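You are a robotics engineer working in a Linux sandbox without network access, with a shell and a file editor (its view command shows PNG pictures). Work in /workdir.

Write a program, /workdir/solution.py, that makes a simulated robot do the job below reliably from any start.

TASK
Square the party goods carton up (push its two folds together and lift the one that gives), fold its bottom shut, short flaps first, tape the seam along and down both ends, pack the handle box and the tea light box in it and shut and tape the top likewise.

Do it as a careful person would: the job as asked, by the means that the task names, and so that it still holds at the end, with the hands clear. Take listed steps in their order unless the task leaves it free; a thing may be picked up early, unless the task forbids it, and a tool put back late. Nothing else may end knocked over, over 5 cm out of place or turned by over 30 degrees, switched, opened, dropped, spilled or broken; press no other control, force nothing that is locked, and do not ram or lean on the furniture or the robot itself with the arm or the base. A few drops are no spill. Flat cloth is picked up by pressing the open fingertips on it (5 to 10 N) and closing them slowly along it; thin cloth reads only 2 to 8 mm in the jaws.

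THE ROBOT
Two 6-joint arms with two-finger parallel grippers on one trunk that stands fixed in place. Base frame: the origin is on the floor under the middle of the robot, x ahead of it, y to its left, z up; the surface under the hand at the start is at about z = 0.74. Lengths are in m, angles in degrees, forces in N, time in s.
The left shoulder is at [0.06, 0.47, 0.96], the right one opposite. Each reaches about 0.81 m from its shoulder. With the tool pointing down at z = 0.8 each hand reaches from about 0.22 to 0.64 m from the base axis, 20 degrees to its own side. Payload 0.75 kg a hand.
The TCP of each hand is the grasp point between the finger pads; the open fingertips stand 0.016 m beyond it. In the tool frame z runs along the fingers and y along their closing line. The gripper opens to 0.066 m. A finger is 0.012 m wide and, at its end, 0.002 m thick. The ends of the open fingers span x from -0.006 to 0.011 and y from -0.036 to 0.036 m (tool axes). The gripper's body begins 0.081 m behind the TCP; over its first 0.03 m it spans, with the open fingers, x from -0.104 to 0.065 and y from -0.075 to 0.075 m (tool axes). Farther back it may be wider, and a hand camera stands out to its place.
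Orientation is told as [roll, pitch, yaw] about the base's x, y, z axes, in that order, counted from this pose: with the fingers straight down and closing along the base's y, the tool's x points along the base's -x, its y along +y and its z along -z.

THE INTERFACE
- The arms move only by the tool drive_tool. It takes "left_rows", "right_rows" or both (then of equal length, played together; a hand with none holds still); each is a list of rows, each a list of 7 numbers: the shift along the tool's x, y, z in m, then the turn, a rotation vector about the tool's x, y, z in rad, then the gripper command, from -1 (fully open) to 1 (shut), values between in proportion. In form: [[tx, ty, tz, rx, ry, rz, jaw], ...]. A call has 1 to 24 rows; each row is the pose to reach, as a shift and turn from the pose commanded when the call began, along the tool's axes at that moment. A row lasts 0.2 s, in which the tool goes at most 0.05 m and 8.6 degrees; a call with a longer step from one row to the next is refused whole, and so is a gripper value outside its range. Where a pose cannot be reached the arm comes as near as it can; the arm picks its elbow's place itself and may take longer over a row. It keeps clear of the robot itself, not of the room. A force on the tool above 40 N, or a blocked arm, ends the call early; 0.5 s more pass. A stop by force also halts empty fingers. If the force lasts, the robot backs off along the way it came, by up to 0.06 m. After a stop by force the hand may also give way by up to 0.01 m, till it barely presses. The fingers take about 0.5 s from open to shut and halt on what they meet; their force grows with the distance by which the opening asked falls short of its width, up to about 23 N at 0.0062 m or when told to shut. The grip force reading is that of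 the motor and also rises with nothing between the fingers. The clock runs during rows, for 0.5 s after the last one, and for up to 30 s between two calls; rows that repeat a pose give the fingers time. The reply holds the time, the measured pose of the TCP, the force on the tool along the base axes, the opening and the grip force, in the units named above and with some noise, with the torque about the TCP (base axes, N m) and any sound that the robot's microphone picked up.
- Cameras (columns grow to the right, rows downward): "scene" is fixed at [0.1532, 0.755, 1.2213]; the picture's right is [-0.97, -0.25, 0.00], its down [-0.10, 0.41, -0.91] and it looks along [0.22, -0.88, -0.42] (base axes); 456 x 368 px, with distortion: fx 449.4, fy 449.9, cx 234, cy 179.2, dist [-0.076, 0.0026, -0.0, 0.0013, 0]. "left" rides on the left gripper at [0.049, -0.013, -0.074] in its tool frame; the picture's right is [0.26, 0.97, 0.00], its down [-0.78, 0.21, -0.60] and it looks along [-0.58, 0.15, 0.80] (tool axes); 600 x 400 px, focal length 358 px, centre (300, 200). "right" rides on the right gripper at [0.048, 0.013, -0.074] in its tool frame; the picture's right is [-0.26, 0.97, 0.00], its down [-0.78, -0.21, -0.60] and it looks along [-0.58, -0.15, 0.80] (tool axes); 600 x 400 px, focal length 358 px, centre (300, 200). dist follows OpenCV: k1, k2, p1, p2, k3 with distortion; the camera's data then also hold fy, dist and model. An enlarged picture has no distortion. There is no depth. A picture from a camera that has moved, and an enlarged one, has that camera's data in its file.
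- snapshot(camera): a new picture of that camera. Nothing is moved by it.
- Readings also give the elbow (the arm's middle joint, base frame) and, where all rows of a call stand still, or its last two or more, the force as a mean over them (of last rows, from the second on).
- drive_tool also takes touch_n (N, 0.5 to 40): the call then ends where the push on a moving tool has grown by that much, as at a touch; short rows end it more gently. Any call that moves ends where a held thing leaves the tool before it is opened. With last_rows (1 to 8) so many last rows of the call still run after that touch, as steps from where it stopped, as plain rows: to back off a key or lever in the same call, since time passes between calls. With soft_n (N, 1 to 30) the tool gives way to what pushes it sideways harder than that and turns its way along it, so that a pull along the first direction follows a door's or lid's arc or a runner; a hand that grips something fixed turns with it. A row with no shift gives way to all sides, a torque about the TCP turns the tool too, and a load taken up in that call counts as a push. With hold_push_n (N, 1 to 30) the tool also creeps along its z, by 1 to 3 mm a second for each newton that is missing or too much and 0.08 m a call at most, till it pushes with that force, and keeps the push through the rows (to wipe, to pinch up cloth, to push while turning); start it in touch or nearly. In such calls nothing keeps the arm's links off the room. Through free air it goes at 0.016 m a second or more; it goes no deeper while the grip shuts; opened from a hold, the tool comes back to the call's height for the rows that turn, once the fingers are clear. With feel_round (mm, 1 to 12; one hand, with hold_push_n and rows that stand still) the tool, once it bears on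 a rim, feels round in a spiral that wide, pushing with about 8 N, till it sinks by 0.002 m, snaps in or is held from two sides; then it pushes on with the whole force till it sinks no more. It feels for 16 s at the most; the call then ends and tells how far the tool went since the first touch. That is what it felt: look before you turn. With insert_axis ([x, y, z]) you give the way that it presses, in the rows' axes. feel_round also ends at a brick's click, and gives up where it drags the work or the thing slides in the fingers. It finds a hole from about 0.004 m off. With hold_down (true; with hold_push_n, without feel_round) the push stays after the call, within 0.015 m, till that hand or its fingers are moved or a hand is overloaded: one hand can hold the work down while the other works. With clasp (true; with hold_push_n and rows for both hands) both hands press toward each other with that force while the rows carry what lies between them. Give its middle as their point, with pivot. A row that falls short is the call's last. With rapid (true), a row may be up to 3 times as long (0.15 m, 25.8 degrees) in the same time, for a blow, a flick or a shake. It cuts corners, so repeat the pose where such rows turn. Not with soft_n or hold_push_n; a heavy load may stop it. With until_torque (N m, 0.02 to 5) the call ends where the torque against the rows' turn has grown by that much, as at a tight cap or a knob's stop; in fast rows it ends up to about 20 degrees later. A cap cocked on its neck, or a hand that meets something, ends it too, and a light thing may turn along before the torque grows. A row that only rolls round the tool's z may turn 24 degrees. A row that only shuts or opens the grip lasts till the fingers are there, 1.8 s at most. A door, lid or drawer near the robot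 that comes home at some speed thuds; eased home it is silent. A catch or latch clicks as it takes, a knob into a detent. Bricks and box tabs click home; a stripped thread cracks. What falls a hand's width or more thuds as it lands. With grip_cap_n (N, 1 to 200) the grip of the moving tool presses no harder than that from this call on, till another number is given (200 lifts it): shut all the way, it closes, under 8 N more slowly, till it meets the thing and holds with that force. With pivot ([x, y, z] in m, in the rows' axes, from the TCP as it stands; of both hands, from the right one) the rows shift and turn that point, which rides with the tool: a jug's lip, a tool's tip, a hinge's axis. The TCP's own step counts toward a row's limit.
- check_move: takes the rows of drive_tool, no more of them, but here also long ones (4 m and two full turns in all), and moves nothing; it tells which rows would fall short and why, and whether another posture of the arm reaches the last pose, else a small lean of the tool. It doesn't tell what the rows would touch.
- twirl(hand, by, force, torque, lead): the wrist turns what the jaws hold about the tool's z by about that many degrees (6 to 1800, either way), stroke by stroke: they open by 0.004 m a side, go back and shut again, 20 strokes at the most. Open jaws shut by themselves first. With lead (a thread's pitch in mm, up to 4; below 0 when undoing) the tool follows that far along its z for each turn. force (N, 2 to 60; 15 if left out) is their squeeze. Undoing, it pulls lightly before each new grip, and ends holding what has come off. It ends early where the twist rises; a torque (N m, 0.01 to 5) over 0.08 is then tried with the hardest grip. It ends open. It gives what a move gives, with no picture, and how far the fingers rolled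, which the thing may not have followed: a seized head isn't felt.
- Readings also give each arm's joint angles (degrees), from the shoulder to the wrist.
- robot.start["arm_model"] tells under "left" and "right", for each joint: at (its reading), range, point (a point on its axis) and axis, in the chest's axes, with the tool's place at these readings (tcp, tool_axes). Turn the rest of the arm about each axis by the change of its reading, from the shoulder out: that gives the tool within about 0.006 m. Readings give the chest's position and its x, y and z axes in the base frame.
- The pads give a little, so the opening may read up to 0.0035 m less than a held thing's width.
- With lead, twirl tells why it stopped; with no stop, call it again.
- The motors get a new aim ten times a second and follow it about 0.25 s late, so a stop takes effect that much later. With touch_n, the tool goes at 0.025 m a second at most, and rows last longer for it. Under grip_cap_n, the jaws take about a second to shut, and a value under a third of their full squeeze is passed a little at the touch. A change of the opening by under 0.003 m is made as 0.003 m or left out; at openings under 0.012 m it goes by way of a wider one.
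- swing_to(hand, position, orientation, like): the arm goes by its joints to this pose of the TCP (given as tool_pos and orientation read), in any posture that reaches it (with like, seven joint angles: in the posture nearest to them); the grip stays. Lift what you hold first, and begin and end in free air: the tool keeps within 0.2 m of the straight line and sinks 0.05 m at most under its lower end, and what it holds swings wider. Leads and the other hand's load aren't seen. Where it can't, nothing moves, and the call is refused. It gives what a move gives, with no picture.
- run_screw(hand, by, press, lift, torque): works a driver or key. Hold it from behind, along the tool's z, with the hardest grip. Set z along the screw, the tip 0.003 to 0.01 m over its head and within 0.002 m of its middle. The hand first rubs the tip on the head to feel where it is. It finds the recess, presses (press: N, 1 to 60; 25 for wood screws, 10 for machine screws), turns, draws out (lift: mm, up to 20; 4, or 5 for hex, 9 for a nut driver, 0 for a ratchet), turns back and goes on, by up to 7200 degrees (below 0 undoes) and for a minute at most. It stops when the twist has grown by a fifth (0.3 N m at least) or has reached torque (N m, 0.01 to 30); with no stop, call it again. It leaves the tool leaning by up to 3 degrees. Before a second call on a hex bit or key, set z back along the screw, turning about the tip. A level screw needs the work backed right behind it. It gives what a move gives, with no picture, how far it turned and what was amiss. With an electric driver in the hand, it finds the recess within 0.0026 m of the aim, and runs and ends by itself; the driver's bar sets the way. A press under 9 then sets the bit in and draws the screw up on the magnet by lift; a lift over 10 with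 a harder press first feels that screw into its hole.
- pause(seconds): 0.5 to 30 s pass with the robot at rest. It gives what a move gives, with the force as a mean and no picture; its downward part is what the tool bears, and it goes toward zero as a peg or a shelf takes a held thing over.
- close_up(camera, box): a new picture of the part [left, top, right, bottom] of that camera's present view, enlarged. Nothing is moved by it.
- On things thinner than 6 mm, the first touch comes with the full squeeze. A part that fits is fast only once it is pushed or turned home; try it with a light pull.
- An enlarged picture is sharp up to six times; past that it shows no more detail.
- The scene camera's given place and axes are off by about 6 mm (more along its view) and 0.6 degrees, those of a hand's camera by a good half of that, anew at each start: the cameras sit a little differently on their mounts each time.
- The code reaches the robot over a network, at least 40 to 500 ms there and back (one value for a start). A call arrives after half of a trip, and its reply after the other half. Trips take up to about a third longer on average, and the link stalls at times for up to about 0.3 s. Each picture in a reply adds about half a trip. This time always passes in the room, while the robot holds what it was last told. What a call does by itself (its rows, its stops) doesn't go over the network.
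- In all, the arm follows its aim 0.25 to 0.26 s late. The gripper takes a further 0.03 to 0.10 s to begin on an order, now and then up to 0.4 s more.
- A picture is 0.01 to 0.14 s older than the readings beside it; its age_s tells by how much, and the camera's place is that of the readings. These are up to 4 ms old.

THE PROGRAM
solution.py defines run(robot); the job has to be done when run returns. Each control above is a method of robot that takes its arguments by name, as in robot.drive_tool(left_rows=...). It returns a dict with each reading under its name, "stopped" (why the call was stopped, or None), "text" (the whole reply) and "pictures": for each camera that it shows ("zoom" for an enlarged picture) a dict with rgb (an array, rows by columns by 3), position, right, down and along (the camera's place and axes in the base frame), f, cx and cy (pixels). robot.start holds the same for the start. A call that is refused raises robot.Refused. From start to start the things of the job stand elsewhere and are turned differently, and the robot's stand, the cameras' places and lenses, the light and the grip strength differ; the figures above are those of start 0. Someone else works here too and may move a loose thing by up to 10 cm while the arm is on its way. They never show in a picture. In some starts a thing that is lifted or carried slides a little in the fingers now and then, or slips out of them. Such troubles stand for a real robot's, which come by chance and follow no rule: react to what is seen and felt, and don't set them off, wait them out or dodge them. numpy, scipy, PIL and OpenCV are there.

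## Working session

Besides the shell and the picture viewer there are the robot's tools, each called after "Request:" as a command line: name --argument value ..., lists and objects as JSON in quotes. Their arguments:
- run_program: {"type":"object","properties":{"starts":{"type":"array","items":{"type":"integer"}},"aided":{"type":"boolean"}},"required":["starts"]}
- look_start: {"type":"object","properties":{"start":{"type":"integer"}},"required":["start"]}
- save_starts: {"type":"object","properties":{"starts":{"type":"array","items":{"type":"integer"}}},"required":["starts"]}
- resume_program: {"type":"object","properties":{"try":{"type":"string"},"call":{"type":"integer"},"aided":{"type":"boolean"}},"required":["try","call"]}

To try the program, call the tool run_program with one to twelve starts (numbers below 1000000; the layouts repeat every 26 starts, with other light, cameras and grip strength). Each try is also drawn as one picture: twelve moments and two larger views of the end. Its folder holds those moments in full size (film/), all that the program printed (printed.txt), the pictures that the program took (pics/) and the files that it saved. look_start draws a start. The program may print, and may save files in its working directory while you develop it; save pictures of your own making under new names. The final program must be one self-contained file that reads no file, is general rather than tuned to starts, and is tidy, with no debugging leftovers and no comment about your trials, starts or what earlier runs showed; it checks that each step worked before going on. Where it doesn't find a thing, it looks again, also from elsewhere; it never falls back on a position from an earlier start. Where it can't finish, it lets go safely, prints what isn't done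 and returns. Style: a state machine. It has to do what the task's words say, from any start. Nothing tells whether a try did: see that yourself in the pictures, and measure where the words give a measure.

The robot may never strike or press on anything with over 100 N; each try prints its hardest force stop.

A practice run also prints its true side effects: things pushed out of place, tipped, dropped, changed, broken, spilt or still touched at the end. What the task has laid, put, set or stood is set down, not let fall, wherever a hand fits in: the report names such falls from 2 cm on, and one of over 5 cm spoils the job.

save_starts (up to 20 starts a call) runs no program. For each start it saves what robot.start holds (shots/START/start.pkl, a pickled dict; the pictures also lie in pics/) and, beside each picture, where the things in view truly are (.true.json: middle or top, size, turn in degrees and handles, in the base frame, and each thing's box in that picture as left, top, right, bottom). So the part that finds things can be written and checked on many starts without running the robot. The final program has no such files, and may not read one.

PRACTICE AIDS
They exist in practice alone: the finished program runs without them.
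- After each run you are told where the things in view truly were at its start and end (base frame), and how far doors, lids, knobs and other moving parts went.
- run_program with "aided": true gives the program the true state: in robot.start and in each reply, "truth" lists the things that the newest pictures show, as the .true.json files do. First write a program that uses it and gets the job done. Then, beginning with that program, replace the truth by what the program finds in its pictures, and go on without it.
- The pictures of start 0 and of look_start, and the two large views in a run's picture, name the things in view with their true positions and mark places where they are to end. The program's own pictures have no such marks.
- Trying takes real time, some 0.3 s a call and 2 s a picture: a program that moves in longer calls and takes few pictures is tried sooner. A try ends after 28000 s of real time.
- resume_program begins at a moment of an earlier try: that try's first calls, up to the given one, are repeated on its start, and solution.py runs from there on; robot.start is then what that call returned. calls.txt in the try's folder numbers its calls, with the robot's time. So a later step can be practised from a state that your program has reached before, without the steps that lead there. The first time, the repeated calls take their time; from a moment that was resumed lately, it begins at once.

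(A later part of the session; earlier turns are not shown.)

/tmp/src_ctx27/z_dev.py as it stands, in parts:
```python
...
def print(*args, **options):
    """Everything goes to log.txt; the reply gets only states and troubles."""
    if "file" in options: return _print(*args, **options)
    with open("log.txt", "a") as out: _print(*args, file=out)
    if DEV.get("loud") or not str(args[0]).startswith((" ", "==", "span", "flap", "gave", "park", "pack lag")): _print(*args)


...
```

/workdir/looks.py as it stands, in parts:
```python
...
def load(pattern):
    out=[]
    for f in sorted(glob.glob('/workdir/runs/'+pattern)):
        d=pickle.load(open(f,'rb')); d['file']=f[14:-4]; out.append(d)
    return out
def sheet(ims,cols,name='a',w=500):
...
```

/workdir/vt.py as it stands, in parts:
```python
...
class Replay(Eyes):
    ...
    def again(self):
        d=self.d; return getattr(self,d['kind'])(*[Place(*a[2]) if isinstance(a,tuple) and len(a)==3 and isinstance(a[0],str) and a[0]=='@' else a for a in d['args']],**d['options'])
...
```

```bash
cd /workdir; grep -n -B1 "def locate" src/b_eyes.py; python3 - <<'E'
import sys; sys.path.insert(0,'/workdir')
from vt import *
del Replay.locate
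for d in load('169_start242/look_250_gun_below.pkl')+load('169_start250/look_674_gun.pkl')+load('169_start250/look_003_gun.pkl'):
    r=Replay(d); print(r.again())
E
cp solution.py /tmp/final_174.py
```

```text
435-    @staticmethod
436:    def locate(name, model, views, starts, slack=(0.03, 0.03, 12), least=0.5, **options):
Place(x=np.float64(0.47278053149634003), y=np.float64(-0.6905792804834423), yaw=np.float64(4.772409986239391))
(Place(x=np.float64(0.467453081958048), y=np.float64(-0.6524363586841411), yaw=np.float64(0.23021172622657105)), 1)
(Place(x=np.float64(0.5601602204262468), y=np.float64(-0.611099533734926), yaw=np.float64(0.4981760903185659)), 0)
```

Request:
run_program --starts '[260,261,262,263,264,265,266,267,268,269,270,271]'

```text
start 260: the program ran to its end; ended at 1117 s after 694 calls; force stops 0; side effects: none; picture: runs/174_start260/film.png
truly, at the start (base frame, m): handle box middle [0.27, 0.193, 0.759], turned -99.0 degrees; party goods carton inside top [0.222, -0.15, 0.828], turned -64.0 degrees; tea light box middle [0.443, 0.113, 0.758], turned -46.0 degrees; party goods carton back wall middle [0.345, -0.279, 0.752], turned to 178.0 degrees (shut 90.0, open 0.0); party goods carton back top flap middle [0.438, -0.233, 0.752], turned to 0.0 degrees (shut 90.0, open 0.0); party goods carton back bottom flap middle [0.252, -0.324, 0.752], turned to 0.0 degrees (shut 90.0, open 0.0); party goods carton front top flap middle [0.364, -0.08, 0.742], turned to 0.0 degrees (shut 90.0, open 0.0); party goods carton left top flap middle [0.345, -0.051, 0.749], turned to 0.0 degrees (shut 90.0, open 0.0); carton leaflet middle [0.694, -0.292, 0.873], turned -97.0 degrees; party goods carton left wall middle [0.255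, -0.094, 0.749], turned to 2.0 degrees (shut 90.0, open 0.0); party goods carton front bottom flap middle [0.177, -0.172, 0.742], turned to 0.0 degrees (shut 90.0, open 0.0); party goods carton left bottom flap middle [0.165, -0.138, 0.749], turned to 0.0 degrees (shut 90.0, open 0.0)
truly, at the end (base frame, m): party goods carton middle [0.386, -0.19, 0.802], turned 168.0 degrees; carton leaflet middle [0.694, -0.292, 0.873], turned -97.0 degrees; party goods carton back top flap middle [0.409, -0.062, 0.863], turned to 90.2 degrees (shut 90.0, open 0.0); party goods carton back wall middle [0.418, -0.02, 0.802], turned to 91.8 degrees (shut 90.0, open 0.0); party goods carton left top flap middle [0.479, -0.123, 0.859], turned to 89.9 degrees (shut 90.0, open 0.0); party goods carton right top flap middle [0.325, -0.087, 0.859], turned to 90.6 degrees (shut 90.0, open 0.0); party goods carton left wall middle [0.521, -0.131, 0.802], turned to 88.2 degrees (shut 90.0, open 0.0); party goods carton front top flap middle [0.395, -0.148, 0.863], turned to 89.6 degrees (shut 90.0, open 0.0); party goods carton right wall middle [0.283, -0.079, 0.802], turned to 88.2 degrees (shut 90.0, open 0.0)
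truly, parts that move: party goods carton back wall turns from 90 (shut) to 0 (open) degrees: 178 at the start, 46.6 to 178 on the way, 91.8 at the end; party goods carton back top flap turns from 90 (shut) to 0 (open) degrees: 0 at the start, -12.4 to 90.3 on the way, 90.2 at the end; party goods carton back bottom flap turns from 90 (shut) to 0 (open) degrees: 0 at the start, -4.7 to 90.3 on the way, 90 at the end; party goods carton front top flap turns from 90 (shut) to 0 (open) degrees: 0 at the start, -8.7 to 90.3 on the way, 89.6 at the end; party goods carton left top flap turns from 90 (shut) to 0 (open) degrees: 0 at the start, 0 to 148.8 on the way, 89.9 at the end; party goods carton left wall turns from 90 (shut) to 0 (open) degrees: 2 at the start, 2 to 133.4 on the way, 88.2 at the end; party goods carton front bottom flap turns from 90 (shut) to 0 (open) degrees: 0 at the start, -2.7 to 90.3 on the way, 90 at the end; party goods carton left bottom flap turns from 90 (shut) to 0 (open) degrees: 0 at the start, -0.5 to 163.5 on the way, 89.7 at the end
The carton is packed, shut and taped.

start 261: the program ran to its end; ended at 805 s after 455 calls; force stops 0; side effects: none; picture: runs/174_start261/film.png
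truly, at the start (base frame, m): party goods carton middle [0.396, -0.169, 0.742], turned -83.0 degrees; handle box middle [0.391, 0.161, 0.759], turned -55.0 degrees; party goods carton inside top [0.342, -0.176, 0.828], turned -83.0 degrees; tea light box middle [0.528, 0.097, 0.758], turned 88.0 degrees; party goods carton left bottom flap middle [0.293, -0.147, 0.749], turned to 0.0 degrees (shut 90.0, open 0.0); party goods carton left wall middle [0.392, -0.134, 0.749], turned to 2.0 degrees (shut 90.0, open 0.0); party goods carton back wall middle [0.418, -0.337, 0.752], turned to 178.0 degrees (shut 90.0, open 0.0); party goods carton back bottom flap middle [0.315, -0.351, 0.752], turned to 0.0 degrees (shut 90.0, open 0.0); party goods carton left top flap middle [0.491, -0.121, 0.749], turned to 0.0 degrees (shut 90.0, open 0.0); party goods carton front top flap middle [0.499, -0.156, 0.742], turned to 0.0 degrees (shut 90.0, open 0.0); party goods carton back top flap middle [0.521, -0.324, 0.752], turned to 0.0 degrees (shut 90.0, open 0.0)
truly, at the end (base frame, m): handle box middle [0.362, 0.197, 0.759], turned -3.0 degrees; party goods carton inside top [0.342, -0.176, 0.828], turned -83.0 degrees; tea light box middle [0.528, 0.097, 0.758], turned 88.0 degrees; party goods carton back bottom flap middle [0.315, -0.351, 0.752], turned to 0.0 degrees (shut 90.0, open 0.0)
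truly, parts that move: party goods carton left bottom flap turns from 90 (shut) to 0 (open) degrees: 0 at the start, 0 to 0 on the way, 0 at the end; party goods carton left wall turns from 90 (shut) to 0 (open) degrees: 2 at the start, 2 to 2 on the way, 2 at the end; party goods carton back wall turns from 90 (shut) to 0 (open) degrees: 178 at the start, 178 to 178 on the way, 178 at the end; party goods carton back bottom flap turns from 90 (shut) to 0 (open) degrees: 0 at the start, 0 to 0 on the way, 0 at the end; party goods carton left top flap turns from 90 (shut) to 0 (open) degrees: 0 at the start, 0 to 0 on the way, 0 at the end; party goods carton front top flap turns from 90 (shut) to 0 (open) degrees: 0 at the start, 0 to 0 on the way, 0 at the end; party goods carton back top flap turns from 90 (shut) to 0 (open) degrees: 0 at the start, 0 to 0 on the way, 0 at the end; party goods carton front bottom flap turns from 90 (shut) to 0 (open) degrees: 0 at the start, 0 to 0 on the way, 0 at the end
Not done: square the carton up; fold the bottom shut; tape the bottom; pack the handle box; pack the tea light box; fold the top shut; tape the top; put the tape gun back

start 262: the program ran to its end; ended at 1133 s after 721 calls; force stops 0; side effects: none; picture: runs/174_start262/film.png
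truly, at the start (base frame, m): party goods carton middle [0.436, -0.219, 0.742], turned -75.0 degrees; handle box middle [0.358, 0.029, 0.759], turned -85.0 degrees; party goods carton inside top [0.383, -0.233, 0.828], turned -75.0 degrees; tea light box middle [0.5, 0.041, 0.758], turned -49.0 degrees; party goods carton left wall middle [0.427, -0.186, 0.749], turned to 2.0 degrees (shut 90.0, open 0.0); party goods carton left bottom flap middle [0.33, -0.211, 0.749], turned to 0.0 degrees (shut 90.0, open 0.0); party goods carton left top flap middle [0.523, -0.16, 0.749], turned to 0.0 degrees (shut 90.0, open 0.0); party goods carton back bottom flap middle [0.379, -0.41, 0.752], turned to 0.0 degrees (shut 90.0, open 0.0); party goods carton front bottom flap middle [0.335, -0.246, 0.742], turned to 0.0 degrees (shut 90.0, open 0.0); party goods carton back wall middle [0.479, -0.384, 0.752], turned to 178.0 degrees (shut 90.0, open 0.0); party goods carton front top flap middle [0.536, -0.193, 0.742], turned to 0.0 degrees (shut 90.0, open 0.0); party goods carton back top flap middle [0.579, -0.357, 0.752], turned to 0.0 degrees (shut 90.0, open 0.0)
truly, at the end (base frame, m): party goods carton middle [0.373, -0.205, 0.802], turned 166.0 degrees; party goods carton back top flap middle [0.403, -0.077, 0.863], turned to 90.1 degrees (shut 90.0, open 0.0); party goods carton back wall middle [0.413, -0.036, 0.802], turned to 91.2 degrees (shut 90.0, open 0.0); party goods carton right top flap middle [0.317, -0.1, 0.857], turned to 92.9 degrees (shut 90.0, open 0.0); party goods carton left top flap middle [0.469, -0.14, 0.858], turned to 91.1 degrees (shut 90.0, open 0.0); party goods carton front top flap middle [0.384, -0.163, 0.863], turned to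 90.3 degrees (shut 90.0, open 0.0); party goods carton left wall middle [0.511, -0.15, 0.802], turned to 88.8 degrees (shut 90.0, open 0.0); carton leaflet middle [0.841, -0.231, 0.873], turned -90.0 degrees; party goods carton right wall middle [0.275, -0.09, 0.802], turned to 88.8 degrees (shut 90.0, open 0.0); blue tape gun middle [0.57, -0.62, 0.769], turned 29.0 degrees
truly, parts that move: party goods carton left wall turns from 90 (shut) to 0 (open) degrees: 2 at the start, 2 to 127.6 on the way, 88.8 at the end; party goods carton left bottom flap turns from 90 (shut) to 0 (open) degrees: 0 at the start, -0.5 to 166.9 on the way, 89.8 at the end; party goods carton left top flap turns from 90 (shut) to 0 (open) degrees: 0 at the start, 0 to 148.8 on the way, 91.1 at the end; party goods carton back bottom flap turns from 90 (shut) to 0 (open) degrees: 0 at the start, -6.7 to 90.6 on the way, 90 at the end; party goods carton front bottom flap turns from 90 (shut) to 0 (open) degrees: 0 at the start, -5.9 to 90.8 on the way, 90 at the end; party goods carton back wall turns from 90 (shut) to 0 (open) degrees: 178 at the start, 52.4 to 178 on the way, 91.2 at the end; party goods carton front top flap turns from 90 (shut) to 0 (open) degrees: 0 at the start, -12.5 to 90.5 on the way, 90.3 at the end; party goods carton back top flap turns from 90 (shut) to 0 (open) degrees: 0 at the start, -11.3 to 90.4 on the way, 90.1 at the end
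The carton is packed, shut and taped.

start 263: the program ran to its end; ended at 1347 s after 747 calls; force stops 0; side effects: none; picture: runs/174_start263/film.png
truly, at the start (base frame, m): party goods carton middle [0.53, -0.24, 0.742], turned -103.0 degrees; handle box middle [0.357, 0.13, 0.759], turned 51.0 degrees; party goods carton inside top [0.477, -0.227, 0.828], turned -103.0 degrees; tea light box middle [0.533, 0.037, 0.758], turned -1.0 degrees; party goods carton front bottom flap middle [0.429, -0.216, 0.742], turned to 0.0 degrees (shut 90.0, open 0.0); party goods carton left bottom flap middle [0.441, -0.182, 0.749], turned to 0.0 degrees (shut 90.0, open 0.0); party goods carton back bottom flap middle [0.39, -0.381, 0.752], turned to 0.0 degrees (shut 90.0, open 0.0); party goods carton right bottom flap middle [0.385, -0.416, 0.745], turned to -0.0 degrees (shut 90.0, open 0.0); party goods carton left wall middle [0.538, -0.206, 0.749], turned to 2.0 degrees (shut 90.0, open 0.0); party goods carton back wall middle [0.491, -0.405, 0.752], turned to 178.0 degrees (shut 90.0, open 0.0); party goods carton left top flap middle [0.635, -0.229, 0.749], turned to 0.0 degrees (shut 90.0, open 0.0); party goods carton front top flap middle [0.631, -0.264, 0.742], turned to 0.0 degrees (shut 90.0, open 0.0); party goods carton back top flap middle [0.592, -0.429, 0.752], turned to 0.0 degrees (shut 90.0, open 0.0)
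truly, at the end (base frame, m): party goods carton middle [0.375, -0.195, 0.802], turned 167.0 degrees; party goods carton back top flap middle [0.4, -0.067, 0.863], turned to 90.3 degrees (shut 90.0, open 0.0); party goods carton back wall middle [0.41, -0.025, 0.802], turned to 91.8 degrees (shut 90.0, open 0.0); party goods carton left top flap middle [0.469, -0.129, 0.859], turned to 90.2 degrees (shut 90.0, open 0.0); party goods carton right top flap middle [0.316, -0.091, 0.856], turned to 93.6 degrees (shut 90.0, open 0.0); carton leaflet middle [0.807, -0.289, 0.873], turned -92.0 degrees; party goods carton front top flap middle [0.385, -0.153, 0.863], turned to 90.2 degrees (shut 90.0, open 0.0); party goods carton left wall middle [0.511, -0.138, 0.802], turned to 88.2 degrees (shut 90.0, open 0.0); party goods carton right wall middle [0.274, -0.082, 0.802], turned to 88.2 degrees (shut 90.0, open 0.0); party goods carton back bottom flap middle [0.4, -0.067, 0.742], turned to 90.0 degrees (shut 90.0, open 0.0); blue tape gun middle [0.551, -0.673, 0.769], turned 31.0 degrees
truly, parts that move: party goods carton front bottom flap turns from 90 (shut) to 0 (open) degrees: 0 at the start, -6 to 90.7 on the way, 90 at the end; party goods carton left bottom flap turns from 90 (shut) to 0 (open) degrees: 0 at the start, 0 to 164.8 on the way, 89.7 at the end; party goods carton back bottom flap turns from 90 (shut) to 0 (open) degrees: 0 at the start, -7.1 to 90.4 on the way, 90 at the end; party goods carton right bottom flap turns from 90 (shut) to 0 (open) degrees: -0 at the start, -1.4 to 165 on the way, 89.7 at the end; party goods carton left wall turns from 90 (shut) to 0 (open) degrees: 2 at the start, 2 to 135 on the way, 88.2 at the end; party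 goods carton back wall turns from 90 (shut) to 0 (open) degrees: 178 at the start, 45 to 178 on the way, 91.8 at the end; party goods carton left top flap turns from 90 (shut) to 0 (open) degrees: 0 at the start, 0 to 149.1 on the way, 90.2 at the end; party goods carton front top flap turns from 90 (shut) to 0 (open) degrees: 0 at the start, -11.9 to 90.5 on the way, 90.2 at the end
make_room: stopped in row 5 (left hand): the held thing left the tool
The carton is packed, shut and taped.

start 264: the program ran to its end; ended at 1176 s after 746 calls; force stops 0; side effects: none; picture: runs/174_start264/film.png
truly, at the start (base frame, m): party goods carton middle [0.461, -0.122, 0.742], turned -114.0 degrees; handle box middle [0.381, 0.197, 0.759], turned -94.0 degrees; party goods carton inside top [0.411, -0.1, 0.828], turned -114.0 degrees; tea light box middle [0.609, 0.115, 0.758], turned -65.0 degrees; party goods carton back wall middle [0.391, -0.277, 0.752], turned to 178.0 degrees (shut 90.0, open 0.0); party goods carton back top flap middle [0.486, -0.319, 0.752], turned to 0.0 degrees (shut 90.0, open 0.0); party goods carton back bottom flap middle [0.296, -0.234, 0.752], turned to 0.0 degrees (shut 90.0, open 0.0); party goods carton front top flap middle [0.556, -0.164, 0.742], turned to 0.0 degrees (shut 90.0, open 0.0); party goods carton right bottom flap middle [0.286, -0.268, 0.745], turned to -0.0 degrees (shut 90.0, open 0.0); party goods carton left wall middle [0.475, -0.09, 0.749], turned to 2.0 degrees (shut 90.0, open 0.0); party goods carton left top flap middle [0.566, -0.131, 0.749], turned to 0.0 degrees (shut 90.0, open 0.0); party goods carton front bottom flap middle [0.366, -0.079, 0.742], turned to 0.0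 degrees (shut 90.0, open 0.0); party goods carton left bottom flap middle [0.384, -0.049, 0.749], turned to 0.0 degrees (shut 90.0, open 0.0); carton leaflet middle [0.757, -0.254, 0.873], turned -100.0 degrees; blue tape gun middle [0.563, -0.604, 0.769], turned 20.0 degrees
truly, at the end (base frame, m): party goods carton middle [0.379, -0.199, 0.802], turned 168.0 degrees; party goods carton back top flap middle [0.404, -0.071, 0.863], turned to 90.3 degrees (shut 90.0, open 0.0); carton leaflet middle [0.757, -0.254, 0.873], turned -100.0 degrees; party goods carton back wall middle [0.413, -0.028, 0.802], turned to 91.0 degrees (shut 90.0, open 0.0); party goods carton left top flap middle [0.473, -0.131, 0.859], turned to 90.3 degrees (shut 90.0, open 0.0); party goods carton right top flap middle [0.319, -0.096, 0.858], turned to 90.9 degrees (shut 90.0, open 0.0); party goods carton left wall middle [0.515, -0.139, 0.802], turned to 89.0 degrees (shut 90.0, open 0.0); party goods carton front top flap middle [0.388, -0.157, 0.863], turned to 90.2 degrees (shut 90.0, open 0.0); party goods carton right wall middle [0.277, -0.088, 0.802], turned to 89.0 degrees (shut 90.0, open 0.0); party goods carton back bottom flap middle [0.404, -0.071, 0.742], turned to 90.0 degrees (shut 90.0, open 0.0); blue tape gun middle [0.568, -0.594, 0.769], turned 21.0 degrees
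truly, parts that move: party goods carton back wall turns from 90 (shut) to 0 (open) degrees: 178 at the start, 45 to 178 on the way, 91 at the end; party goods carton back top flap turns from 90 (shut) to 0 (open) degrees: 0 at the start, -7.7 to 90.4 on the way, 90.3 at the end; party goods carton back bottom flap turns from 90 (shut) to 0 (open) degrees: 0 at the start, -1.8 to 90.5 on the way, 90 at the end; party goods carton front top flap turns from 90 (shut) to 0 (open) degrees: 0 at the start, -4.7 to 90.5 on the way, 90.2 at the end; party goods carton right bottom flap turns from 90 (shut) to 0 (open) degrees: -0 at the start, -0.2 to 168.2 on the way, 89.7 at the end; party goods carton left wall turns from 90 (shut) to 0 (open) degrees: 2 at the start, 2 to 135 on the way, 89 at the end; party goods carton left top flap turns from 90 (shut) to 0 (open) degrees: 0 at the start, 0 to 148.8 on the way, 90.3 at the end; party goods carton front bottom flap turns from 90 (shut) to 0 (open) degrees: 0 at the start, -1.9 to 90.8 on the way, 90 at the end
The carton is packed, shut and taped.

start 265: the program ran to its end; ended at 1305 s after 716 calls; force stops 0; side effects: none; picture: runs/174_start265/film.png
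truly, at the start (base frame, m): party goods carton middle [0.448, -0.249, 0.742], turned -111.0 degrees; handle box middle [0.389, 0.091, 0.759], turned -104.0 degrees; party goods carton inside top [0.397, -0.229, 0.828], turned -111.0 degrees; tea light box middle [0.527, 0.058, 0.758], turned -24.0 degrees; party goods carton back wall middle [0.385, -0.407, 0.752], turned to 178.0 degrees (shut 90.0, open 0.0); party goods carton back bottom flap middle [0.289, -0.369, 0.752], turned to 0.0 degrees (shut 90.0, open 0.0); party goods carton left wall middle [0.46, -0.216, 0.749], turned to 2.0 degrees (shut 90.0, open 0.0); party goods carton front bottom flap middle [0.351, -0.211, 0.742], turned to 0.0 degrees (shut 90.0, open 0.0); party goods carton left bottom flap middle [0.367, -0.18, 0.749], turned to 0.0 degrees (shut 90.0, open 0.0); party goods carton right bottom flap middle [0.28, -0.403, 0.745], turned to -0.0 degrees (shut 90.0, open 0.0); party goods carton back top flap middle [0.482, -0.445, 0.752], turned to 0.0 degrees (shut 90.0, open 0.0); party goods carton front top flap middle [0.544, -0.287, 0.742], turned to 0.0 degrees (shut 90.0, open 0.0); party goods carton left top flap middle [0.553, -0.253, 0.749], turned to 0.0 degrees (shut 90.0, open 0.0); carton leaflet middle [0.752, -0.271, 0.873], turned -92.0 degrees
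truly, at the end (base frame, m): party goods carton middle [0.381, -0.196, 0.802], turned 166.0 degrees; party goods carton back top flap middle [0.411, -0.069, 0.863], turned to 90.3 degrees (shut 90.0, open 0.0); carton leaflet middle [0.752, -0.271, 0.873], turned -92.0 degrees; party goods carton back wall middle [0.422, -0.027, 0.802], turned to 91.0 degrees (shut 90.0, open 0.0); party goods carton left top flap middle [0.477, -0.132, 0.859], turned to 90.0 degrees (shut 90.0, open 0.0); party goods carton right top flap middle [0.325, -0.092, 0.858], turned to 91.6 degrees (shut 90.0, open 0.0); party goods carton front top flap middle [0.392, -0.154, 0.863], turned to 90.2 degrees (shut 90.0, open 0.0); party goods carton left wall middle [0.519, -0.142, 0.802], turned to 89.0 degrees (shut 90.0, open 0.0); party goods carton right wall middle [0.283, -0.081, 0.802], turned to 89.0 degrees (shut 90.0, open 0.0); party goods carton back bottom flap middle [0.411, -0.069, 0.742], turned to 90.0 degrees (shut 90.0, open 0.0)
truly, parts that move: party goods carton back wall turns from 90 (shut) to 0 (open) degrees: 178 at the start, 48.2 to 178 on the way, 91 at the end; party goods carton back bottom flap turns from 90 (shut) to 0 (open) degrees: 0 at the start, -9.5 to 90.3 on the way, 90 at the end; party goods carton left wall turns from 90 (shut) to 0 (open) degrees: 2 at the start, 2 to 131.8 on the way, 89 at the end; party goods carton front bottom flap turns from 90 (shut) to 0 (open) degrees: 0 at the start, -7.4 to 90.3 on the way, 90.1 at the end; party goods carton left bottom flap turns from 90 (shut) to 0 (open) degrees: 0 at the start, -1.3 to 160.2 on the way, 89.7 at the end; party goods carton right bottom flap turns from 90 (shut) to 0 (open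) degrees: -0 at the start, -1.2 to 162.6 on the way, 89.7 at the end; party goods carton back top flap turns from 90 (shut) to 0 (open) degrees: 0 at the start, -14.6 to 90.4 on the way, 90.3 at the end; party goods carton front top flap turns from 90 (shut) to 0 (open) degrees: 0 at the start, -13.5 to 90.3 on the way, 90.2 at the end
The carton is packed, shut and taped.

start 266: the program ran to its end; ended at 1373 s after 679 calls; force stops 0; side effects: none; picture: runs/174_start266/film.png
truly, at the start (base frame, m): handle box middle [0.266, 0.337, 0.759], turned 62.0 degrees; party goods carton inside top [0.337, -0.042, 0.828], turned -116.0 degrees; tea light box middle [0.409, 0.279, 0.758], turned 119.0 degrees; party goods carton left wall middle [0.401, -0.035, 0.749], turned to 2.0 degrees (shut 90.0, open 0.0); party goods carton left bottom flap middle [0.311, 0.009, 0.749], turned to 0.0 degrees (shut 90.0, open 0.0); party goods carton front bottom flap middle [0.293, -0.021, 0.742], turned to 0.0 degrees (shut 90.0, open 0.0); party goods carton back wall middle [0.312, -0.219, 0.752], turned to 178.0 degrees (shut 90.0, open 0.0); party goods carton left top flap middle [0.491, -0.078, 0.749], turned to 0.0 degrees (shut 90.0, open 0.0); party goods carton back bottom flap middle [0.218, -0.174, 0.752], turned to 0.0 degrees (shut 90.0, open 0.0); party goods carton front top flap middle [0.479, -0.112, 0.742], turned to 0.0 degrees (shut 90.0, open 0.0); party goods carton back top flap middle [0.405, -0.264, 0.752], turned to 0.0 degrees (shut 90.0, open 0.0); carton leaflet middle [0.696, -0.043, 0.873], turned -88.0 degrees
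truly, at the end (base frame, m): party goods carton middle [0.373, -0.19, 0.802], turned 164.0 degrees; party goods carton back top flap middle [0.404, -0.063, 0.863], turned to 90.3 degrees (shut 90.0, open 0.0); party goods carton back wall middle [0.416, -0.022, 0.802], turned to 91.3 degrees (shut 90.0, open 0.0); party goods carton right top flap middle [0.319, -0.084, 0.856], turned to 93.5 degrees (shut 90.0, open 0.0); party goods carton left top flap middle [0.47, -0.128, 0.859], turned to 90.5 degrees (shut 90.0, open 0.0); party goods carton front top flap middle [0.385, -0.148, 0.863], turned to 90.2 degrees (shut 90.0, open 0.0); blue tape gun middle [0.492, -0.462, 0.769], turned 6.0 degrees; party goods carton left wall middle [0.512, -0.138, 0.802], turned to 88.7 degrees (shut 90.0, open 0.0); party goods carton right wall middle [0.277, -0.073, 0.802], turned to 88.7 degrees (shut 90.0, open 0.0); carton leaflet middle [0.696, -0.043, 0.873], turned -88.0 degrees
truly, parts that move: party goods carton left wall turns from 90 (shut) to 0 (open) degrees: 2 at the start, 2 to 130 on the way, 88.7 at the end; party goods carton left bottom flap turns from 90 (shut) to 0 (open) degrees: 0 at the start, 0 to 166.5 on the way, 89.8 at the end; party goods carton front bottom flap turns from 90 (shut) to 0 (open) degrees: 0 at the start, -6.3 to 90.6 on the way, 90 at the end; party goods carton back wall turns from 90 (shut) to 0 (open) degrees: 178 at the start, 50 to 178 on the way, 91.3 at the end; party goods carton left top flap turns from 90 (shut) to 0 (open) degrees: 0 at the start, 0 to 148.8 on the way, 90.5 at the end; party goods carton back bottom flap turns from 90 (shut) to 0 (open) degrees: 0 at the start, -6.1 to 90.5 on the way, 90 at the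 end; party goods carton front top flap turns from 90 (shut) to 0 (open) degrees: 0 at the start, -10.2 to 90.5 on the way, 90.2 at the end; party goods carton back top flap turns from 90 (shut) to 0 (open) degrees: 0 at the start, -10.8 to 90.4 on the way, 90.3 at the end
The carton is packed, shut and taped.

start 267: the program ran to its end; ended at 1294 s after 810 calls; force stops 0; side effects: none; picture: runs/174_start267/film.png
truly, at the start (base frame, m): party goods carton middle [0.387, -0.025, 0.742], turned -90.0 degrees; handle box middle [0.358, 0.245, 0.759], turned -70.0 degrees; party goods carton inside top [0.332, -0.025, 0.828], turned -90.0 degrees; tea light box middle [0.573, 0.257, 0.758], turned 177.0 degrees; party goods carton back wall middle [0.386, -0.195, 0.752], turned to 178.0 degrees (shut 90.0, open 0.0); party goods carton back bottom flap middle [0.282, -0.194, 0.752], turned to 0.0 degrees (shut 90.0, open 0.0); party goods carton front bottom flap middle [0.283, -0.024, 0.742], turned to 0.0 degrees (shut 90.0, open 0.0); party goods carton left wall middle [0.387, 0.01, 0.749], turned to 2.0 degrees (shut 90.0, open 0.0); party goods carton left bottom flap middle [0.287, 0.011, 0.749], turned to 0.0 degrees (shut 90.0, open 0.0); party goods carton back top flap middle [0.49, -0.195, 0.752], turned to 0.0 degrees (shut 90.0, open 0.0); party goods carton front top flap middle [0.491, -0.025, 0.742], turned to 0.0 degrees (shut 90.0, open 0.0); party goods carton left top flap middle [0.487, 0.01, 0.749], turned to 0.0 degrees (shut 90.0, open 0.0)
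truly, at the end (base frame, m): party goods carton middle [0.364, -0.191, 0.802], turned 167.0 degrees; party goods carton back top flap middle [0.389, -0.063, 0.863], turned to 90.2 degrees (shut 90.0, open 0.0); party goods carton back wall middle [0.398, -0.021, 0.802], turned to 91.5 degrees (shut 90.0, open 0.0); party goods carton left top flap middle [0.458, -0.124, 0.859], turned to 90.0 degrees (shut 90.0, open 0.0); party goods carton right top flap middle [0.305, -0.087, 0.859], turned to 90.6 degrees (shut 90.0, open 0.0); party goods carton front top flap middle [0.374, -0.149, 0.863], turned to 90.1 degrees (shut 90.0, open 0.0); party goods carton left wall middle [0.5, -0.133, 0.802], turned to 88.5 degrees (shut 90.0, open 0.0); blue tape gun middle [0.447, -0.536, 0.769], turned -3.0 degrees; party goods carton right wall middle [0.262, -0.079, 0.802], turned to 88.5 degrees (shut 90.0, open 0.0); carton leaflet middle [0.753, -0.084, 0.873], turned -92.0 degrees
truly, parts that move: party goods carton back wall turns from 90 (shut) to 0 (open) degrees: 178 at the start, 47.3 to 178 on the way, 91.5 at the end; party goods carton back bottom flap turns from 90 (shut) to 0 (open) degrees: 0 at the start, -4.6 to 90.3 on the way, 90 at the end; party goods carton front bottom flap turns from 90 (shut) to 0 (open) degrees: 0 at the start, -2.5 to 90.3 on the way, 90 at the end; party goods carton left wall turns from 90 (shut) to 0 (open) degrees: 2 at the start, 2 to 132.7 on the way, 88.5 at the end; party goods carton left bottom flap turns from 90 (shut) to 0 (open) degrees: 0 at the start, -1.2 to 162.8 on the way, 89.7 at the end; party goods carton back top flap turns from 90 (shut) to 0 (open) degrees: 0 at the start, -15.8 to 90.3 on the way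, 90.2 at the end; party goods carton front top flap turns from 90 (shut) to 0 (open) degrees: 0 at the start, -15.9 to 90.3 on the way, 90.1 at the end; party goods carton left top flap turns from 90 (shut) to 0 (open) degrees: 0 at the start, -1.3 to 149 on the way, 90 at the end
tape_far_end: the tape has not stuck on the seam
The carton is packed, shut and taped.

start 268: the program ran to its end; ended at 1144 s after 698 calls; force stops 0; side effects: none; picture: runs/174_start268/film.png
truly, at the start (base frame, m): party goods carton middle [0.392, -0.237, 0.742], turned -70.0 degrees; handle box middle [0.399, 0.173, 0.759], turned 160.0 degrees; party goods carton inside top [0.341, -0.255, 0.828], turned -70.0 degrees; tea light box middle [0.487, 0.01, 0.758], turned 166.0 degrees; party goods carton left wall middle [0.38, -0.204, 0.749], turned to 2.0 degrees (shut 90.0, open 0.0); party goods carton front bottom flap middle [0.295, -0.272, 0.742], turned to 0.0 degrees (shut 90.0, open 0.0); party goods carton left bottom flap middle [0.286, -0.238, 0.749], turned to 0.0 degrees (shut 90.0, open 0.0); party goods carton back wall middle [0.45, -0.397, 0.752], turned to 178.0 degrees (shut 90.0, open 0.0); party goods carton back bottom flap middle [0.352, -0.432, 0.752], turned to 0.0 degrees (shut 90.0, open 0.0); party goods carton left top flap middle [0.474, -0.17, 0.749], turned to 0.0 degrees (shut 90.0, open 0.0); party goods carton front top flap middle [0.49, -0.201, 0.742], turned to 0.0 degrees (shut 90.0, open 0.0); party goods carton back top flap middle [0.548, -0.361, 0.752], turned to 0.0 degrees (shut 90.0, open 0.0)
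truly, at the end (base frame, m): party goods carton middle [0.376, -0.197, 0.802], turned 166.0 degrees; party goods carton back top flap middle [0.403, -0.069, 0.863], turned to 90.3 degrees (shut 90.0, open 0.0); party goods carton back wall middle [0.413, -0.027, 0.802], turned to 91.4 degrees (shut 90.0, open 0.0); carton leaflet middle [0.779, -0.3, 0.873], turned -86.0 degrees; party goods carton right top flap middle [0.318, -0.092, 0.857], turned to 92.7 degrees (shut 90.0, open 0.0); party goods carton left top flap middle [0.471, -0.131, 0.859], turned to 90.0 degrees (shut 90.0, open 0.0); party goods carton front top flap middle [0.386, -0.155, 0.863], turned to 90.2 degrees (shut 90.0, open 0.0); party goods carton left wall middle [0.513, -0.14, 0.802], turned to 88.6 degrees (shut 90.0, open 0.0); party goods carton right wall middle [0.276, -0.083, 0.802], turned to 88.6 degrees (shut 90.0, open 0.0)
truly, parts that move: party goods carton left wall turns from 90 (shut) to 0 (open) degrees: 2 at the start, 2 to 132.1 on the way, 88.6 at the end; party goods carton front bottom flap turns from 90 (shut) to 0 (open) degrees: 0 at the start, -2.9 to 90.6 on the way, 90 at the end; party goods carton left bottom flap turns from 90 (shut) to 0 (open) degrees: 0 at the start, -0.1 to 166.6 on the way, 89.8 at the end; party goods carton back wall turns from 90 (shut) to 0 (open) degrees: 178 at the start, 47.9 to 178 on the way, 91.4 at the end; party goods carton back bottom flap turns from 90 (shut) to 0 (open) degrees: 0 at the start, -3.1 to 90.4 on the way, 90 at the end; party goods carton left top flap turns from 90 (shut) to 0 (open) degrees: 0 at the start, 0 to 148.9 on the way, 90 at the end; party goods carton front top flap turns from 90 (shut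) to 0 (open) degrees: 0 at the start, -9 to 90.5 on the way, 90.2 at the end; party goods carton back top flap turns from 90 (shut) to 0 (open) degrees: 0 at the start, -11.3 to 90.4 on the way, 90.3 at the end
The carton is packed, shut and taped.

start 269: the program ran to its end; ended at 1317 s after 774 calls; force stops 0; side effects: none; picture: runs/174_start269/film.png
truly, at the start (base frame, m): handle box middle [0.262, 0.004, 0.759], turned 120.0 degrees; party goods carton inside top [0.218, -0.248, 0.828], turned -80.0 degrees; tea light box middle [0.486, 0.065, 0.758], turned -109.0 degrees; small bucket middle [0.41, 0.544, 0.794], turned -102.0 degrees; small bucket middle [0.425, 0.712, 0.794], turned -76.0 degrees; party goods carton back top flap middle [0.402, -0.389, 0.752], turned to 0.0 degrees (shut 90.0, open 0.0); cord end middle [0.237, 0.473, 0.746], turned 180.0 degrees; party goods carton back wall middle [0.3, -0.406, 0.752], turned to 178.0 degrees (shut 90.0, open 0.0); blue tape gun middle [0.404, -0.639, 0.769], turned 3.0 degrees; party goods carton back bottom flap middle [0.198, -0.423, 0.752], turned to 0.0 degrees (shut 90.0, open 0.0); carton leaflet middle [0.694, -0.36, 0.873], turned -93.0 degrees; party goods carton front top flap middle [0.374, -0.221, 0.742], turned to 0.0 degrees (shut 90.0, open 0.0); small bucket middle [0.415, 0.88, 0.794], turned -86.0 degrees; party goods carton left top flap middle [0.364, -0.187, 0.749], turned to 0.0 degrees (shut 90.0, open 0.0); party goods carton left wall middle [0.266, -0.204, 0.749], turned to 2.0 degrees (shut 90.0, open 0.0); party goods carton left bottom flap middle [0.167, -0.22, 0.749], turned to 0.0 degrees (shut 90.0, open 0.0)
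truly, at the end (base frame, m): party goods carton middle [0.363, -0.201, 0.802], turned 167.0 degrees; carton leaflet middle [0.694, -0.36, 0.873], turned -93.0 degrees; party goods carton back top flap middle [0.39, -0.074, 0.863], turned to 90.3 degrees (shut 90.0, open 0.0); party goods carton back wall middle [0.4, -0.032, 0.802], turned to 90.9 degrees (shut 90.0, open 0.0); party goods carton left top flap middle [0.458, -0.135, 0.859], turned to 90.5 degrees (shut 90.0, open 0.0); party goods carton right top flap middle [0.305, -0.098, 0.858], turned to 91.5 degrees (shut 90.0, open 0.0); party goods carton front top flap middle [0.373, -0.159, 0.863], turned to 90.3 degrees (shut 90.0, open 0.0); party goods carton left wall middle [0.5, -0.144, 0.802], turned to 89.1 degrees (shut 90.0, open 0.0); party goods carton right wall middle [0.263, -0.089, 0.802], turned to 89.1 degrees (shut 90.0, open 0.0); blue tape gun middle [0.405, -0.644, 0.769], turned 3.0 degrees
truly, parts that move: party goods carton back top flap turns from 90 (shut) to 0 (open) degrees: 0 at the start, -16.4 to 90.4 on the way, 90.3 at the end; party goods carton back wall turns from 90 (shut) to 0 (open) degrees: 178 at the start, 45 to 178 on the way, 90.9 at the end; party goods carton back bottom flap turns from 90 (shut) to 0 (open) degrees: 0 at the start, -6.1 to 90.4 on the way, 90 at the end; party goods carton front top flap turns from 90 (shut) to 0 (open) degrees: 0 at the start, -12.8 to 90.4 on the way, 90.3 at the end; party goods carton left top flap turns from 90 (shut) to 0 (open) degrees: 0 at the start, -2.4 to 149.2 on the way, 90.5 at the end; party goods carton left wall turns from 90 (shut) to 0 (open) degrees: 2 at the start, 2 to 135 on the way, 89.1 at the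 end; party goods carton left bottom flap turns from 90 (shut) to 0 (open) degrees: 0 at the start, -2.2 to 161.5 on the way, 89.8 at the end; party goods carton front bottom flap turns from 90 (shut) to 0 (open) degrees: 0 at the start, -4.8 to 90.4 on the way, 90 at the end
square_up: stopped in row 5 (right hand): the arm was blocked
The carton is packed, shut and taped.

start 270: the program ran to its end; ended at 1425 s after 713 calls; force stops 0; side effects: none; picture: runs/174_start270/film.png
truly, at the start (base frame, m): handle box middle [0.34, 0.103, 0.759], turned 109.0 degrees; party goods carton inside top [0.434, -0.229, 0.828], turned -90.0 degrees; tea light box middle [0.475, 0.004, 0.758], turned 88.0 degrees; party goods carton back bottom flap middle [0.385, -0.399, 0.752], turned to 0.0 degrees (shut 90.0, open 0.0); party goods carton front bottom flap middle [0.385, -0.229, 0.742], turned to 0.0 degrees (shut 90.0, open 0.0); party goods carton left bottom flap middle [0.389, -0.194, 0.749], turned to 0.0 degrees (shut 90.0, open 0.0); party goods carton back wall middle [0.489, -0.399, 0.752], turned to 178.0 degrees (shut 90.0, open 0.0); party goods carton left wall middle [0.489, -0.194, 0.749], turned to 2.0 degrees (shut 90.0, open 0.0); party goods carton back top flap middle [0.592, -0.399, 0.752], turned to 0.0 degrees (shut 90.0, open 0.0); party goods carton front top flap middle [0.593, -0.229, 0.742], turned to 0.0 degrees (shut 90.0, open 0.0); party goods carton left top flap middle [0.589, -0.194, 0.749], turned to 0.0 degrees (shut 90.0, open 0.0); blue tape gun middle [0.454, -0.651, 0.769], turned 10.0 degrees
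truly, at the end (base frame, m): party goods carton middle [0.37, -0.196, 0.802], turned 164.0 degrees; party goods carton back top flap middle [0.401, -0.069, 0.863], turned to 90.3 degrees (shut 90.0, open 0.0); party goods carton back wall middle [0.413, -0.028, 0.802], turned to 91.8 degrees (shut 90.0, open 0.0); party goods carton right top flap middle [0.316, -0.089, 0.857], turned to 92.6 degrees (shut 90.0, open 0.0); party goods carton left top flap middle [0.467, -0.135, 0.859], turned to 90.2 degrees (shut 90.0, open 0.0); party goods carton front top flap middle [0.382, -0.155, 0.863], turned to 90.2 degrees (shut 90.0, open 0.0); carton leaflet middle [0.814, -0.285, 0.873], turned -90.0 degrees; party goods carton left wall middle [0.509, -0.145, 0.802], turned to 88.2 degrees (shut 90.0, open 0.0); party goods carton right wall middle [0.274, -0.079, 0.802], turned to 88.2 degrees (shut 90.0, open 0.0); blue tape gun middle [0.448, -0.655, 0.769], turned 9.0 degrees
truly, parts that move: party goods carton back bottom flap turns from 90 (shut) to 0 (open) degrees: 0 at the start, -3.1 to 90.4 on the way, 90 at the end; party goods carton front bottom flap turns from 90 (shut) to 0 (open) degrees: 0 at the start, -3.9 to 90.6 on the way, 90 at the end; party goods carton left bottom flap turns from 90 (shut) to 0 (open) degrees: 0 at the start, 0 to 164.7 on the way, 89.8 at the end; party goods carton back wall turns from 90 (shut) to 0 (open) degrees: 178 at the start, 45 to 178 on the way, 91.8 at the end; party goods carton left wall turns from 90 (shut) to 0 (open) degrees: 2 at the start, 2 to 135 on the way, 88.2 at the end; party goods carton back top flap turns from 90 (shut) to 0 (open) degrees: 0 at the start, -11.6 to 90.4 on the way, 90.3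 at the end; party goods carton front top flap turns from 90 (shut) to 0 (open) degrees: 0 at the start, -10.4 to 90.5 on the way, 90.2 at the end; party goods carton left top flap turns from 90 (shut) to 0 (open) degrees: 0 at the start, -0.2 to 149.1 on the way, 90.2 at the end
make_room: the tea light box lies out of reach
The carton is packed, shut and taped.

start 271: the program ran to its end; ended at 1185 s after 713 calls; force stops 0; side effects: none; picture: runs/174_start271/film.png
truly, at the start (base frame, m): handle box middle [0.396, 0.103, 0.759], turned 93.0 degrees; party goods carton inside top [0.406, -0.117, 0.828], turned -103.0 degrees; tea light box middle [0.515, 0.172, 0.758], turned -24.0 degrees; small bucket middle [0.46, 0.694, 0.794], turned -102.0 degrees; party goods carton back bottom flap middle [0.32, -0.272, 0.752], turned to 0.0 degrees (shut 90.0, open 0.0); party goods carton back wall middle [0.421, -0.295, 0.752], turned to 178.0 degrees (shut 90.0, open 0.0); party goods carton front bottom flap middle [0.358, -0.106, 0.742], turned to 0.0 degrees (shut 90.0, open 0.0); party goods carton left bottom flap middle [0.369, -0.073, 0.749], turned to 0.0 degrees (shut 90.0, open 0.0); party goods carton right bottom flap middle [0.316, -0.307, 0.745], turned to -0.0 degrees (shut 90.0, open 0.0); party goods carton left wall middle [0.467, -0.095, 0.749], turned to 2.0 degrees (shut 90.0, open 0.0); small bucket middle [0.475, 0.862, 0.794], turned -76.0 degrees; party goods carton back top flap middle [0.522, -0.318, 0.752], turned to 0.0 degrees (shut 90.0, open 0.0); party goods carton front top flap middle [0.56, -0.152, 0.742], turned to 0.0 degrees (shut 90.0, open 0.0); party goods carton left top flap middle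 [0.564, -0.117, 0.749], turned to 0.0 degrees (shut 90.0, open 0.0); small bucket middle [0.465, 1.03, 0.794], turned -86.0 degrees; blue tape gun middle [0.404, -0.551, 0.769], turned 10.0 degrees
truly, at the end (base frame, m): party goods carton middle [0.282, -0.057, 0.802], turned 92.0 degrees; handle box middle [0.409, -0.049, 0.766], turned 95.0 degrees; tea light box middle [0.552, 0.281, 0.758], turned 3.0 degrees; party goods carton left top flap middle [0.373, -0.175, 0.902], turned to 0.1 degrees (shut 90.0, open 0.0); party goods carton front top flap middle [0.281, -0.057, 0.906], turned to -1.5 degrees (shut 90.0, open 0.0); party goods carton right top flap middle [0.364, 0.069, 0.902], turned to -0.1 degrees (shut 90.0, open 0.0); party goods carton back top flap middle [0.456, -0.049, 0.906], turned to -1.1 degrees (shut 90.0, open 0.0); party goods carton left wall middle [0.373, -0.175, 0.802], turned to 89.6 degrees (shut 90.0, open 0.0)
truly, parts that move: party goods carton back bottom flap turns from 90 (shut) to 0 (open) degrees: 0 at the start, -4.8 to 90.8 on the way, 90.1 at the end; party goods carton back wall turns from 90 (shut) to 0 (open) degrees: 178 at the start, 45 to 178 on the way, 90.4 at the end; party goods carton front bottom flap turns from 90 (shut) to 0 (open) degrees: 0 at the start, -2 to 90.7 on the way, 90.2 at the end; party goods carton left bottom flap turns from 90 (shut) to 0 (open) degrees: 0 at the start, -2.5 to 161.3 on the way, 89.9 at the end; party goods carton right bottom flap turns from 90 (shut) to 0 (open) degrees: -0 at the start, -0 to 165.1 on the way, 89.9 at the end; party goods carton left wall turns from 90 (shut) to 0 (open) degrees: 2 at the start, 2 to 135 on the way, 89.6 at the end; party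 goods carton back top flap turns from 90 (shut) to 0 (open) degrees: 0 at the start, -14.7 to 9 on the way, -1.1 at the end; party goods carton front top flap turns from 90 (shut) to 0 (open) degrees: 0 at the start, -11.4 to 4.9 on the way, -1.5 at the end
pack: the tea light box is not seen
pack: the tea light box is not seen
pack: the tea light box is not seen
pack: the tea light box is not seen
pack: the tea light box is not seen
pack: the tea light box is not seen
pack: the tea light box is not seen
pack: the tea light box is not seen
pack: the tea light box is not seen
pack: the tea light box is not seen
pack: the tea light box is not seen
pack: the tea light box is not seen
pack: the tea light box is not seen
Not done: pack the tea light box; fold the top shut; tape the top
```

```bash
cd /workdir; sed -n '/    def make_room/,/    def place_blank/p' src/f_job.py; grep -n "    def boxes" -A32 src/b_eyes.py; grep -n "^LOOKS" -A3 src/f_job.py; grep -n "^def box_model" -A10 src/b_eyes.py; ls runs/174_start271/pics | grep png | tail -12 | tr '\n' ' '; ls runs/174_start261/pics | grep png | head -30 | tr '\n' ' '; python3 - <<'E'
from looks import *
from PIL import Image
import glob
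ims=[]
for d,sel in (('174_start271',slice(-10,None)),):
    fs=sorted(glob.glob('runs/%s/pics/*.png'%d),key=lambda f:int(f.split('/')[-1].split('_')[0]))
    ims+=[(np.array(Image.open(f).convert('RGB')),f[-22:]) for f in fs[sel] if 'left' in f][:5]+[(np.array(Image.open(fs[-1]).convert('RGB')),'last')]
fs=sorted(glob.glob('runs/174_start261/pics/*.png'),key=lambda f:int(f.split('/')[-1].split('_')[0]))
ims+=[(np.array(Image.open(f).convert('RGB')),f[-22:]) for f in fs[-3:]]
sheet(ims,3,'a',520)
E
```

```text
    def make_room(self):
        """Moves each box that lies in the way, or where it cannot be taken for packing, to the left."""
        self.boxes = self.see(BOX_AREA, lambda: self.eyes.boxes(BOX_SIZES))
        for name in sorted(self.boxes, key=lambda name: self.boxes[name].x):
            room = self.outline(name)[:, 1].min() - self.blank_goal.y
            least, doubt = (0.235, 0) if name in self.parked else (0.26, DOUBT)
            if room < least or not packing_grasp(name, self.boxes[name], doubt):
                self.park(name)
                return "make_room"
        return "place_blank"

    def outline(self, name):
        return self.boxes[name].corners(*BOX_SIZES[name][:2])

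    def park(self, name):
        place, others = self.boxes[name], [self.outline(other) for other in self.to_pack() if other != name]
        slots = [Place(x, self.blank_goal.y + y, 0) for y in (0.305, 0.345, 0.385)
                 for x in (0.365, 0.55, 0.34, 0.58, 0.61, 0.46)]
        slots = [slot._replace(yaw=turn) for slot in slots for turn in (0, 180) if packing_grasp(name, slot, DOUBT)
                 and all(gap_between(slot.corners(*BOX_SIZES[name][:2]), other) > 0.03 for other in others)]
        for grasp, doubt in PARKING_GRASPS:
            level = grasp._replace(roll=0, skew=0)
            if can_grasp(name, place, grasp, doubt):
                for slot in (slot for slot in slots if can_grasp(name, slot, level)):
                    print("park", name, place, grasp, slot)  # DEV
                    self.box_work.pick(name, place, grasp)
                    self.box_work.put(slot, level)
                    self.boxes[name] = slot
                    self.parked.add(name)
                    return
        raise Trouble(f"the {name} cannot be moved out of the way")

    def place_blank(self):
472:    def boxes(self, names, cameras=HANDS + ("scene",)):
473-        views, places = self.look(cameras), {}
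474-        for name in names:
475-            model = box_model(name)
476-            start = search(model._replace(colours=dict(model.colours, dark=0)), views,
477-                           around(0.46, 0.28, 0.015), around(0.16, 0.32, 0.015), range(-90, 90, 15))
478-            places[name] = Place(*self.locate(name, model, views, [start], least=0.42).values)
479-        return places
480-
481-    def box_below(self, name, prior):
482-        model, views = box_model(name), self.look(("left",))
483-        start = search(model, views, around(prior.x, 0.04, 0.005), around(prior.y, 0.04, 0.005),
484-                       around(prior.yaw, 12, 6))
485-        return Place(*self.locate(name, model, views, [start, vec(*prior)]).values)
486-
487-    def packed(self, name, carton):
488-        """Whether the left hand, from above, sees the box's colour in the carton."""
489-        (view,), (length, width, height) = self.look(("left",)), BOX_SIZES[name]
490-        patches = cv2.morphologyEx(np.float32(view.shares[BOX_COLOURS[name]] > 0.6), cv2.MORPH_OPEN, np.ones((5, 5)))
491-        area = from_above(view, patches, carton, TABLE + 2 * BOARD + height).sum() * CELL_AREA
492-        print("      colour area", round(area / (length * width), 2))  # DEV
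493-        return area > 0.2 * length * width
494-
495-    def fit_lying(self, views, flat):
496-        model = Model(tube_faces, CARD)
497-        starts = [search(model, views, around(0.42, 0.2, 0.02), around(-0.12, 0.26, 0.02), around(90, 42, 7),
498-                         [(opening,)]) for opening in ((2,) if flat else (2, 35, 62, 76))]
499-        return self.locate("carton", model, views, starts, (0.03, 0.03, 12, 0.5 if flat else 15))
500-
501-    def fit_standing(self, views, prior, end, stages):
502-        model = Model(lambda *own: standing_faces(end, *own), CARD)
503-        starts = [search(model, views, around(prior.x, 0.14, 0.014), around(prior.y, 0.14, 0.014),
504-                         around(prior.yaw, 40, 8), [(0, short, short, long, long)]) for short, long in stages]
11:LOOKS = ((0, 0.56, vec(0, 0, 0)), (25, 0.6, vec(-0.02, 0.05, 0)), (-25, 0.52, vec(0.04, -0.05, 0)))
12-OPENINGS = (0.020, 0.0165, 0.0235)
13-STEPS = ("square the carton up", "fold the bottom shut", "tape the bottom", "pack the handle box",
14-         "pack the tea light box", "fold the top shut", "tape the top", "put the tape gun back")
125:def box_model(name):
126-    length, width, height = BOX_SIZES[name]
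127-    faces = cuboid((-length / 2, -width / 2, TABLE), (length / 2, width / 2, TABLE + height))
128-    return Model(lambda: faces, {BOX_COLOURS[name]: 1, "dark": 0.3, "light": -0.5, "tape": 0})
129-
130-
131-def finger_faces(length):
132-    """The ends of the open fingers, in the tool's frame."""
133-    return [(vec(-0.0016, side * 0.033, 0.016), vec(0.0102, 0, 0), length * vec(x, side * y, -1))
134-            for side in (-1, 1) for x, y in ((0.208, 0.423), (0.3, 0), (-0.171, 0))]
135-
729_left.png 730_scene.png 736_left.png 739_left.png 740_right.png 741_scene.png 743_left.png 744_scene.png 746_left.png 747_scene.png 749_left.png 750_scene.png 000_left.png 000_right.png 000_scene.png 002_right.png 003_scene.png 006_left.png 007_right.png 008_scene.png 013_left.png 017_left.png 020_left.png 037_left.png 038_right.png 039_scene.png 044_left.png 048_left.png 052_left.png 068_left.png 069_right.png 070_scene.png 075_left.png 079_left.png 082_left.png 098_left.png 099_right.png 100_scene.png 105_left.png 108_left.png 112_left.png 126_left.png 
```

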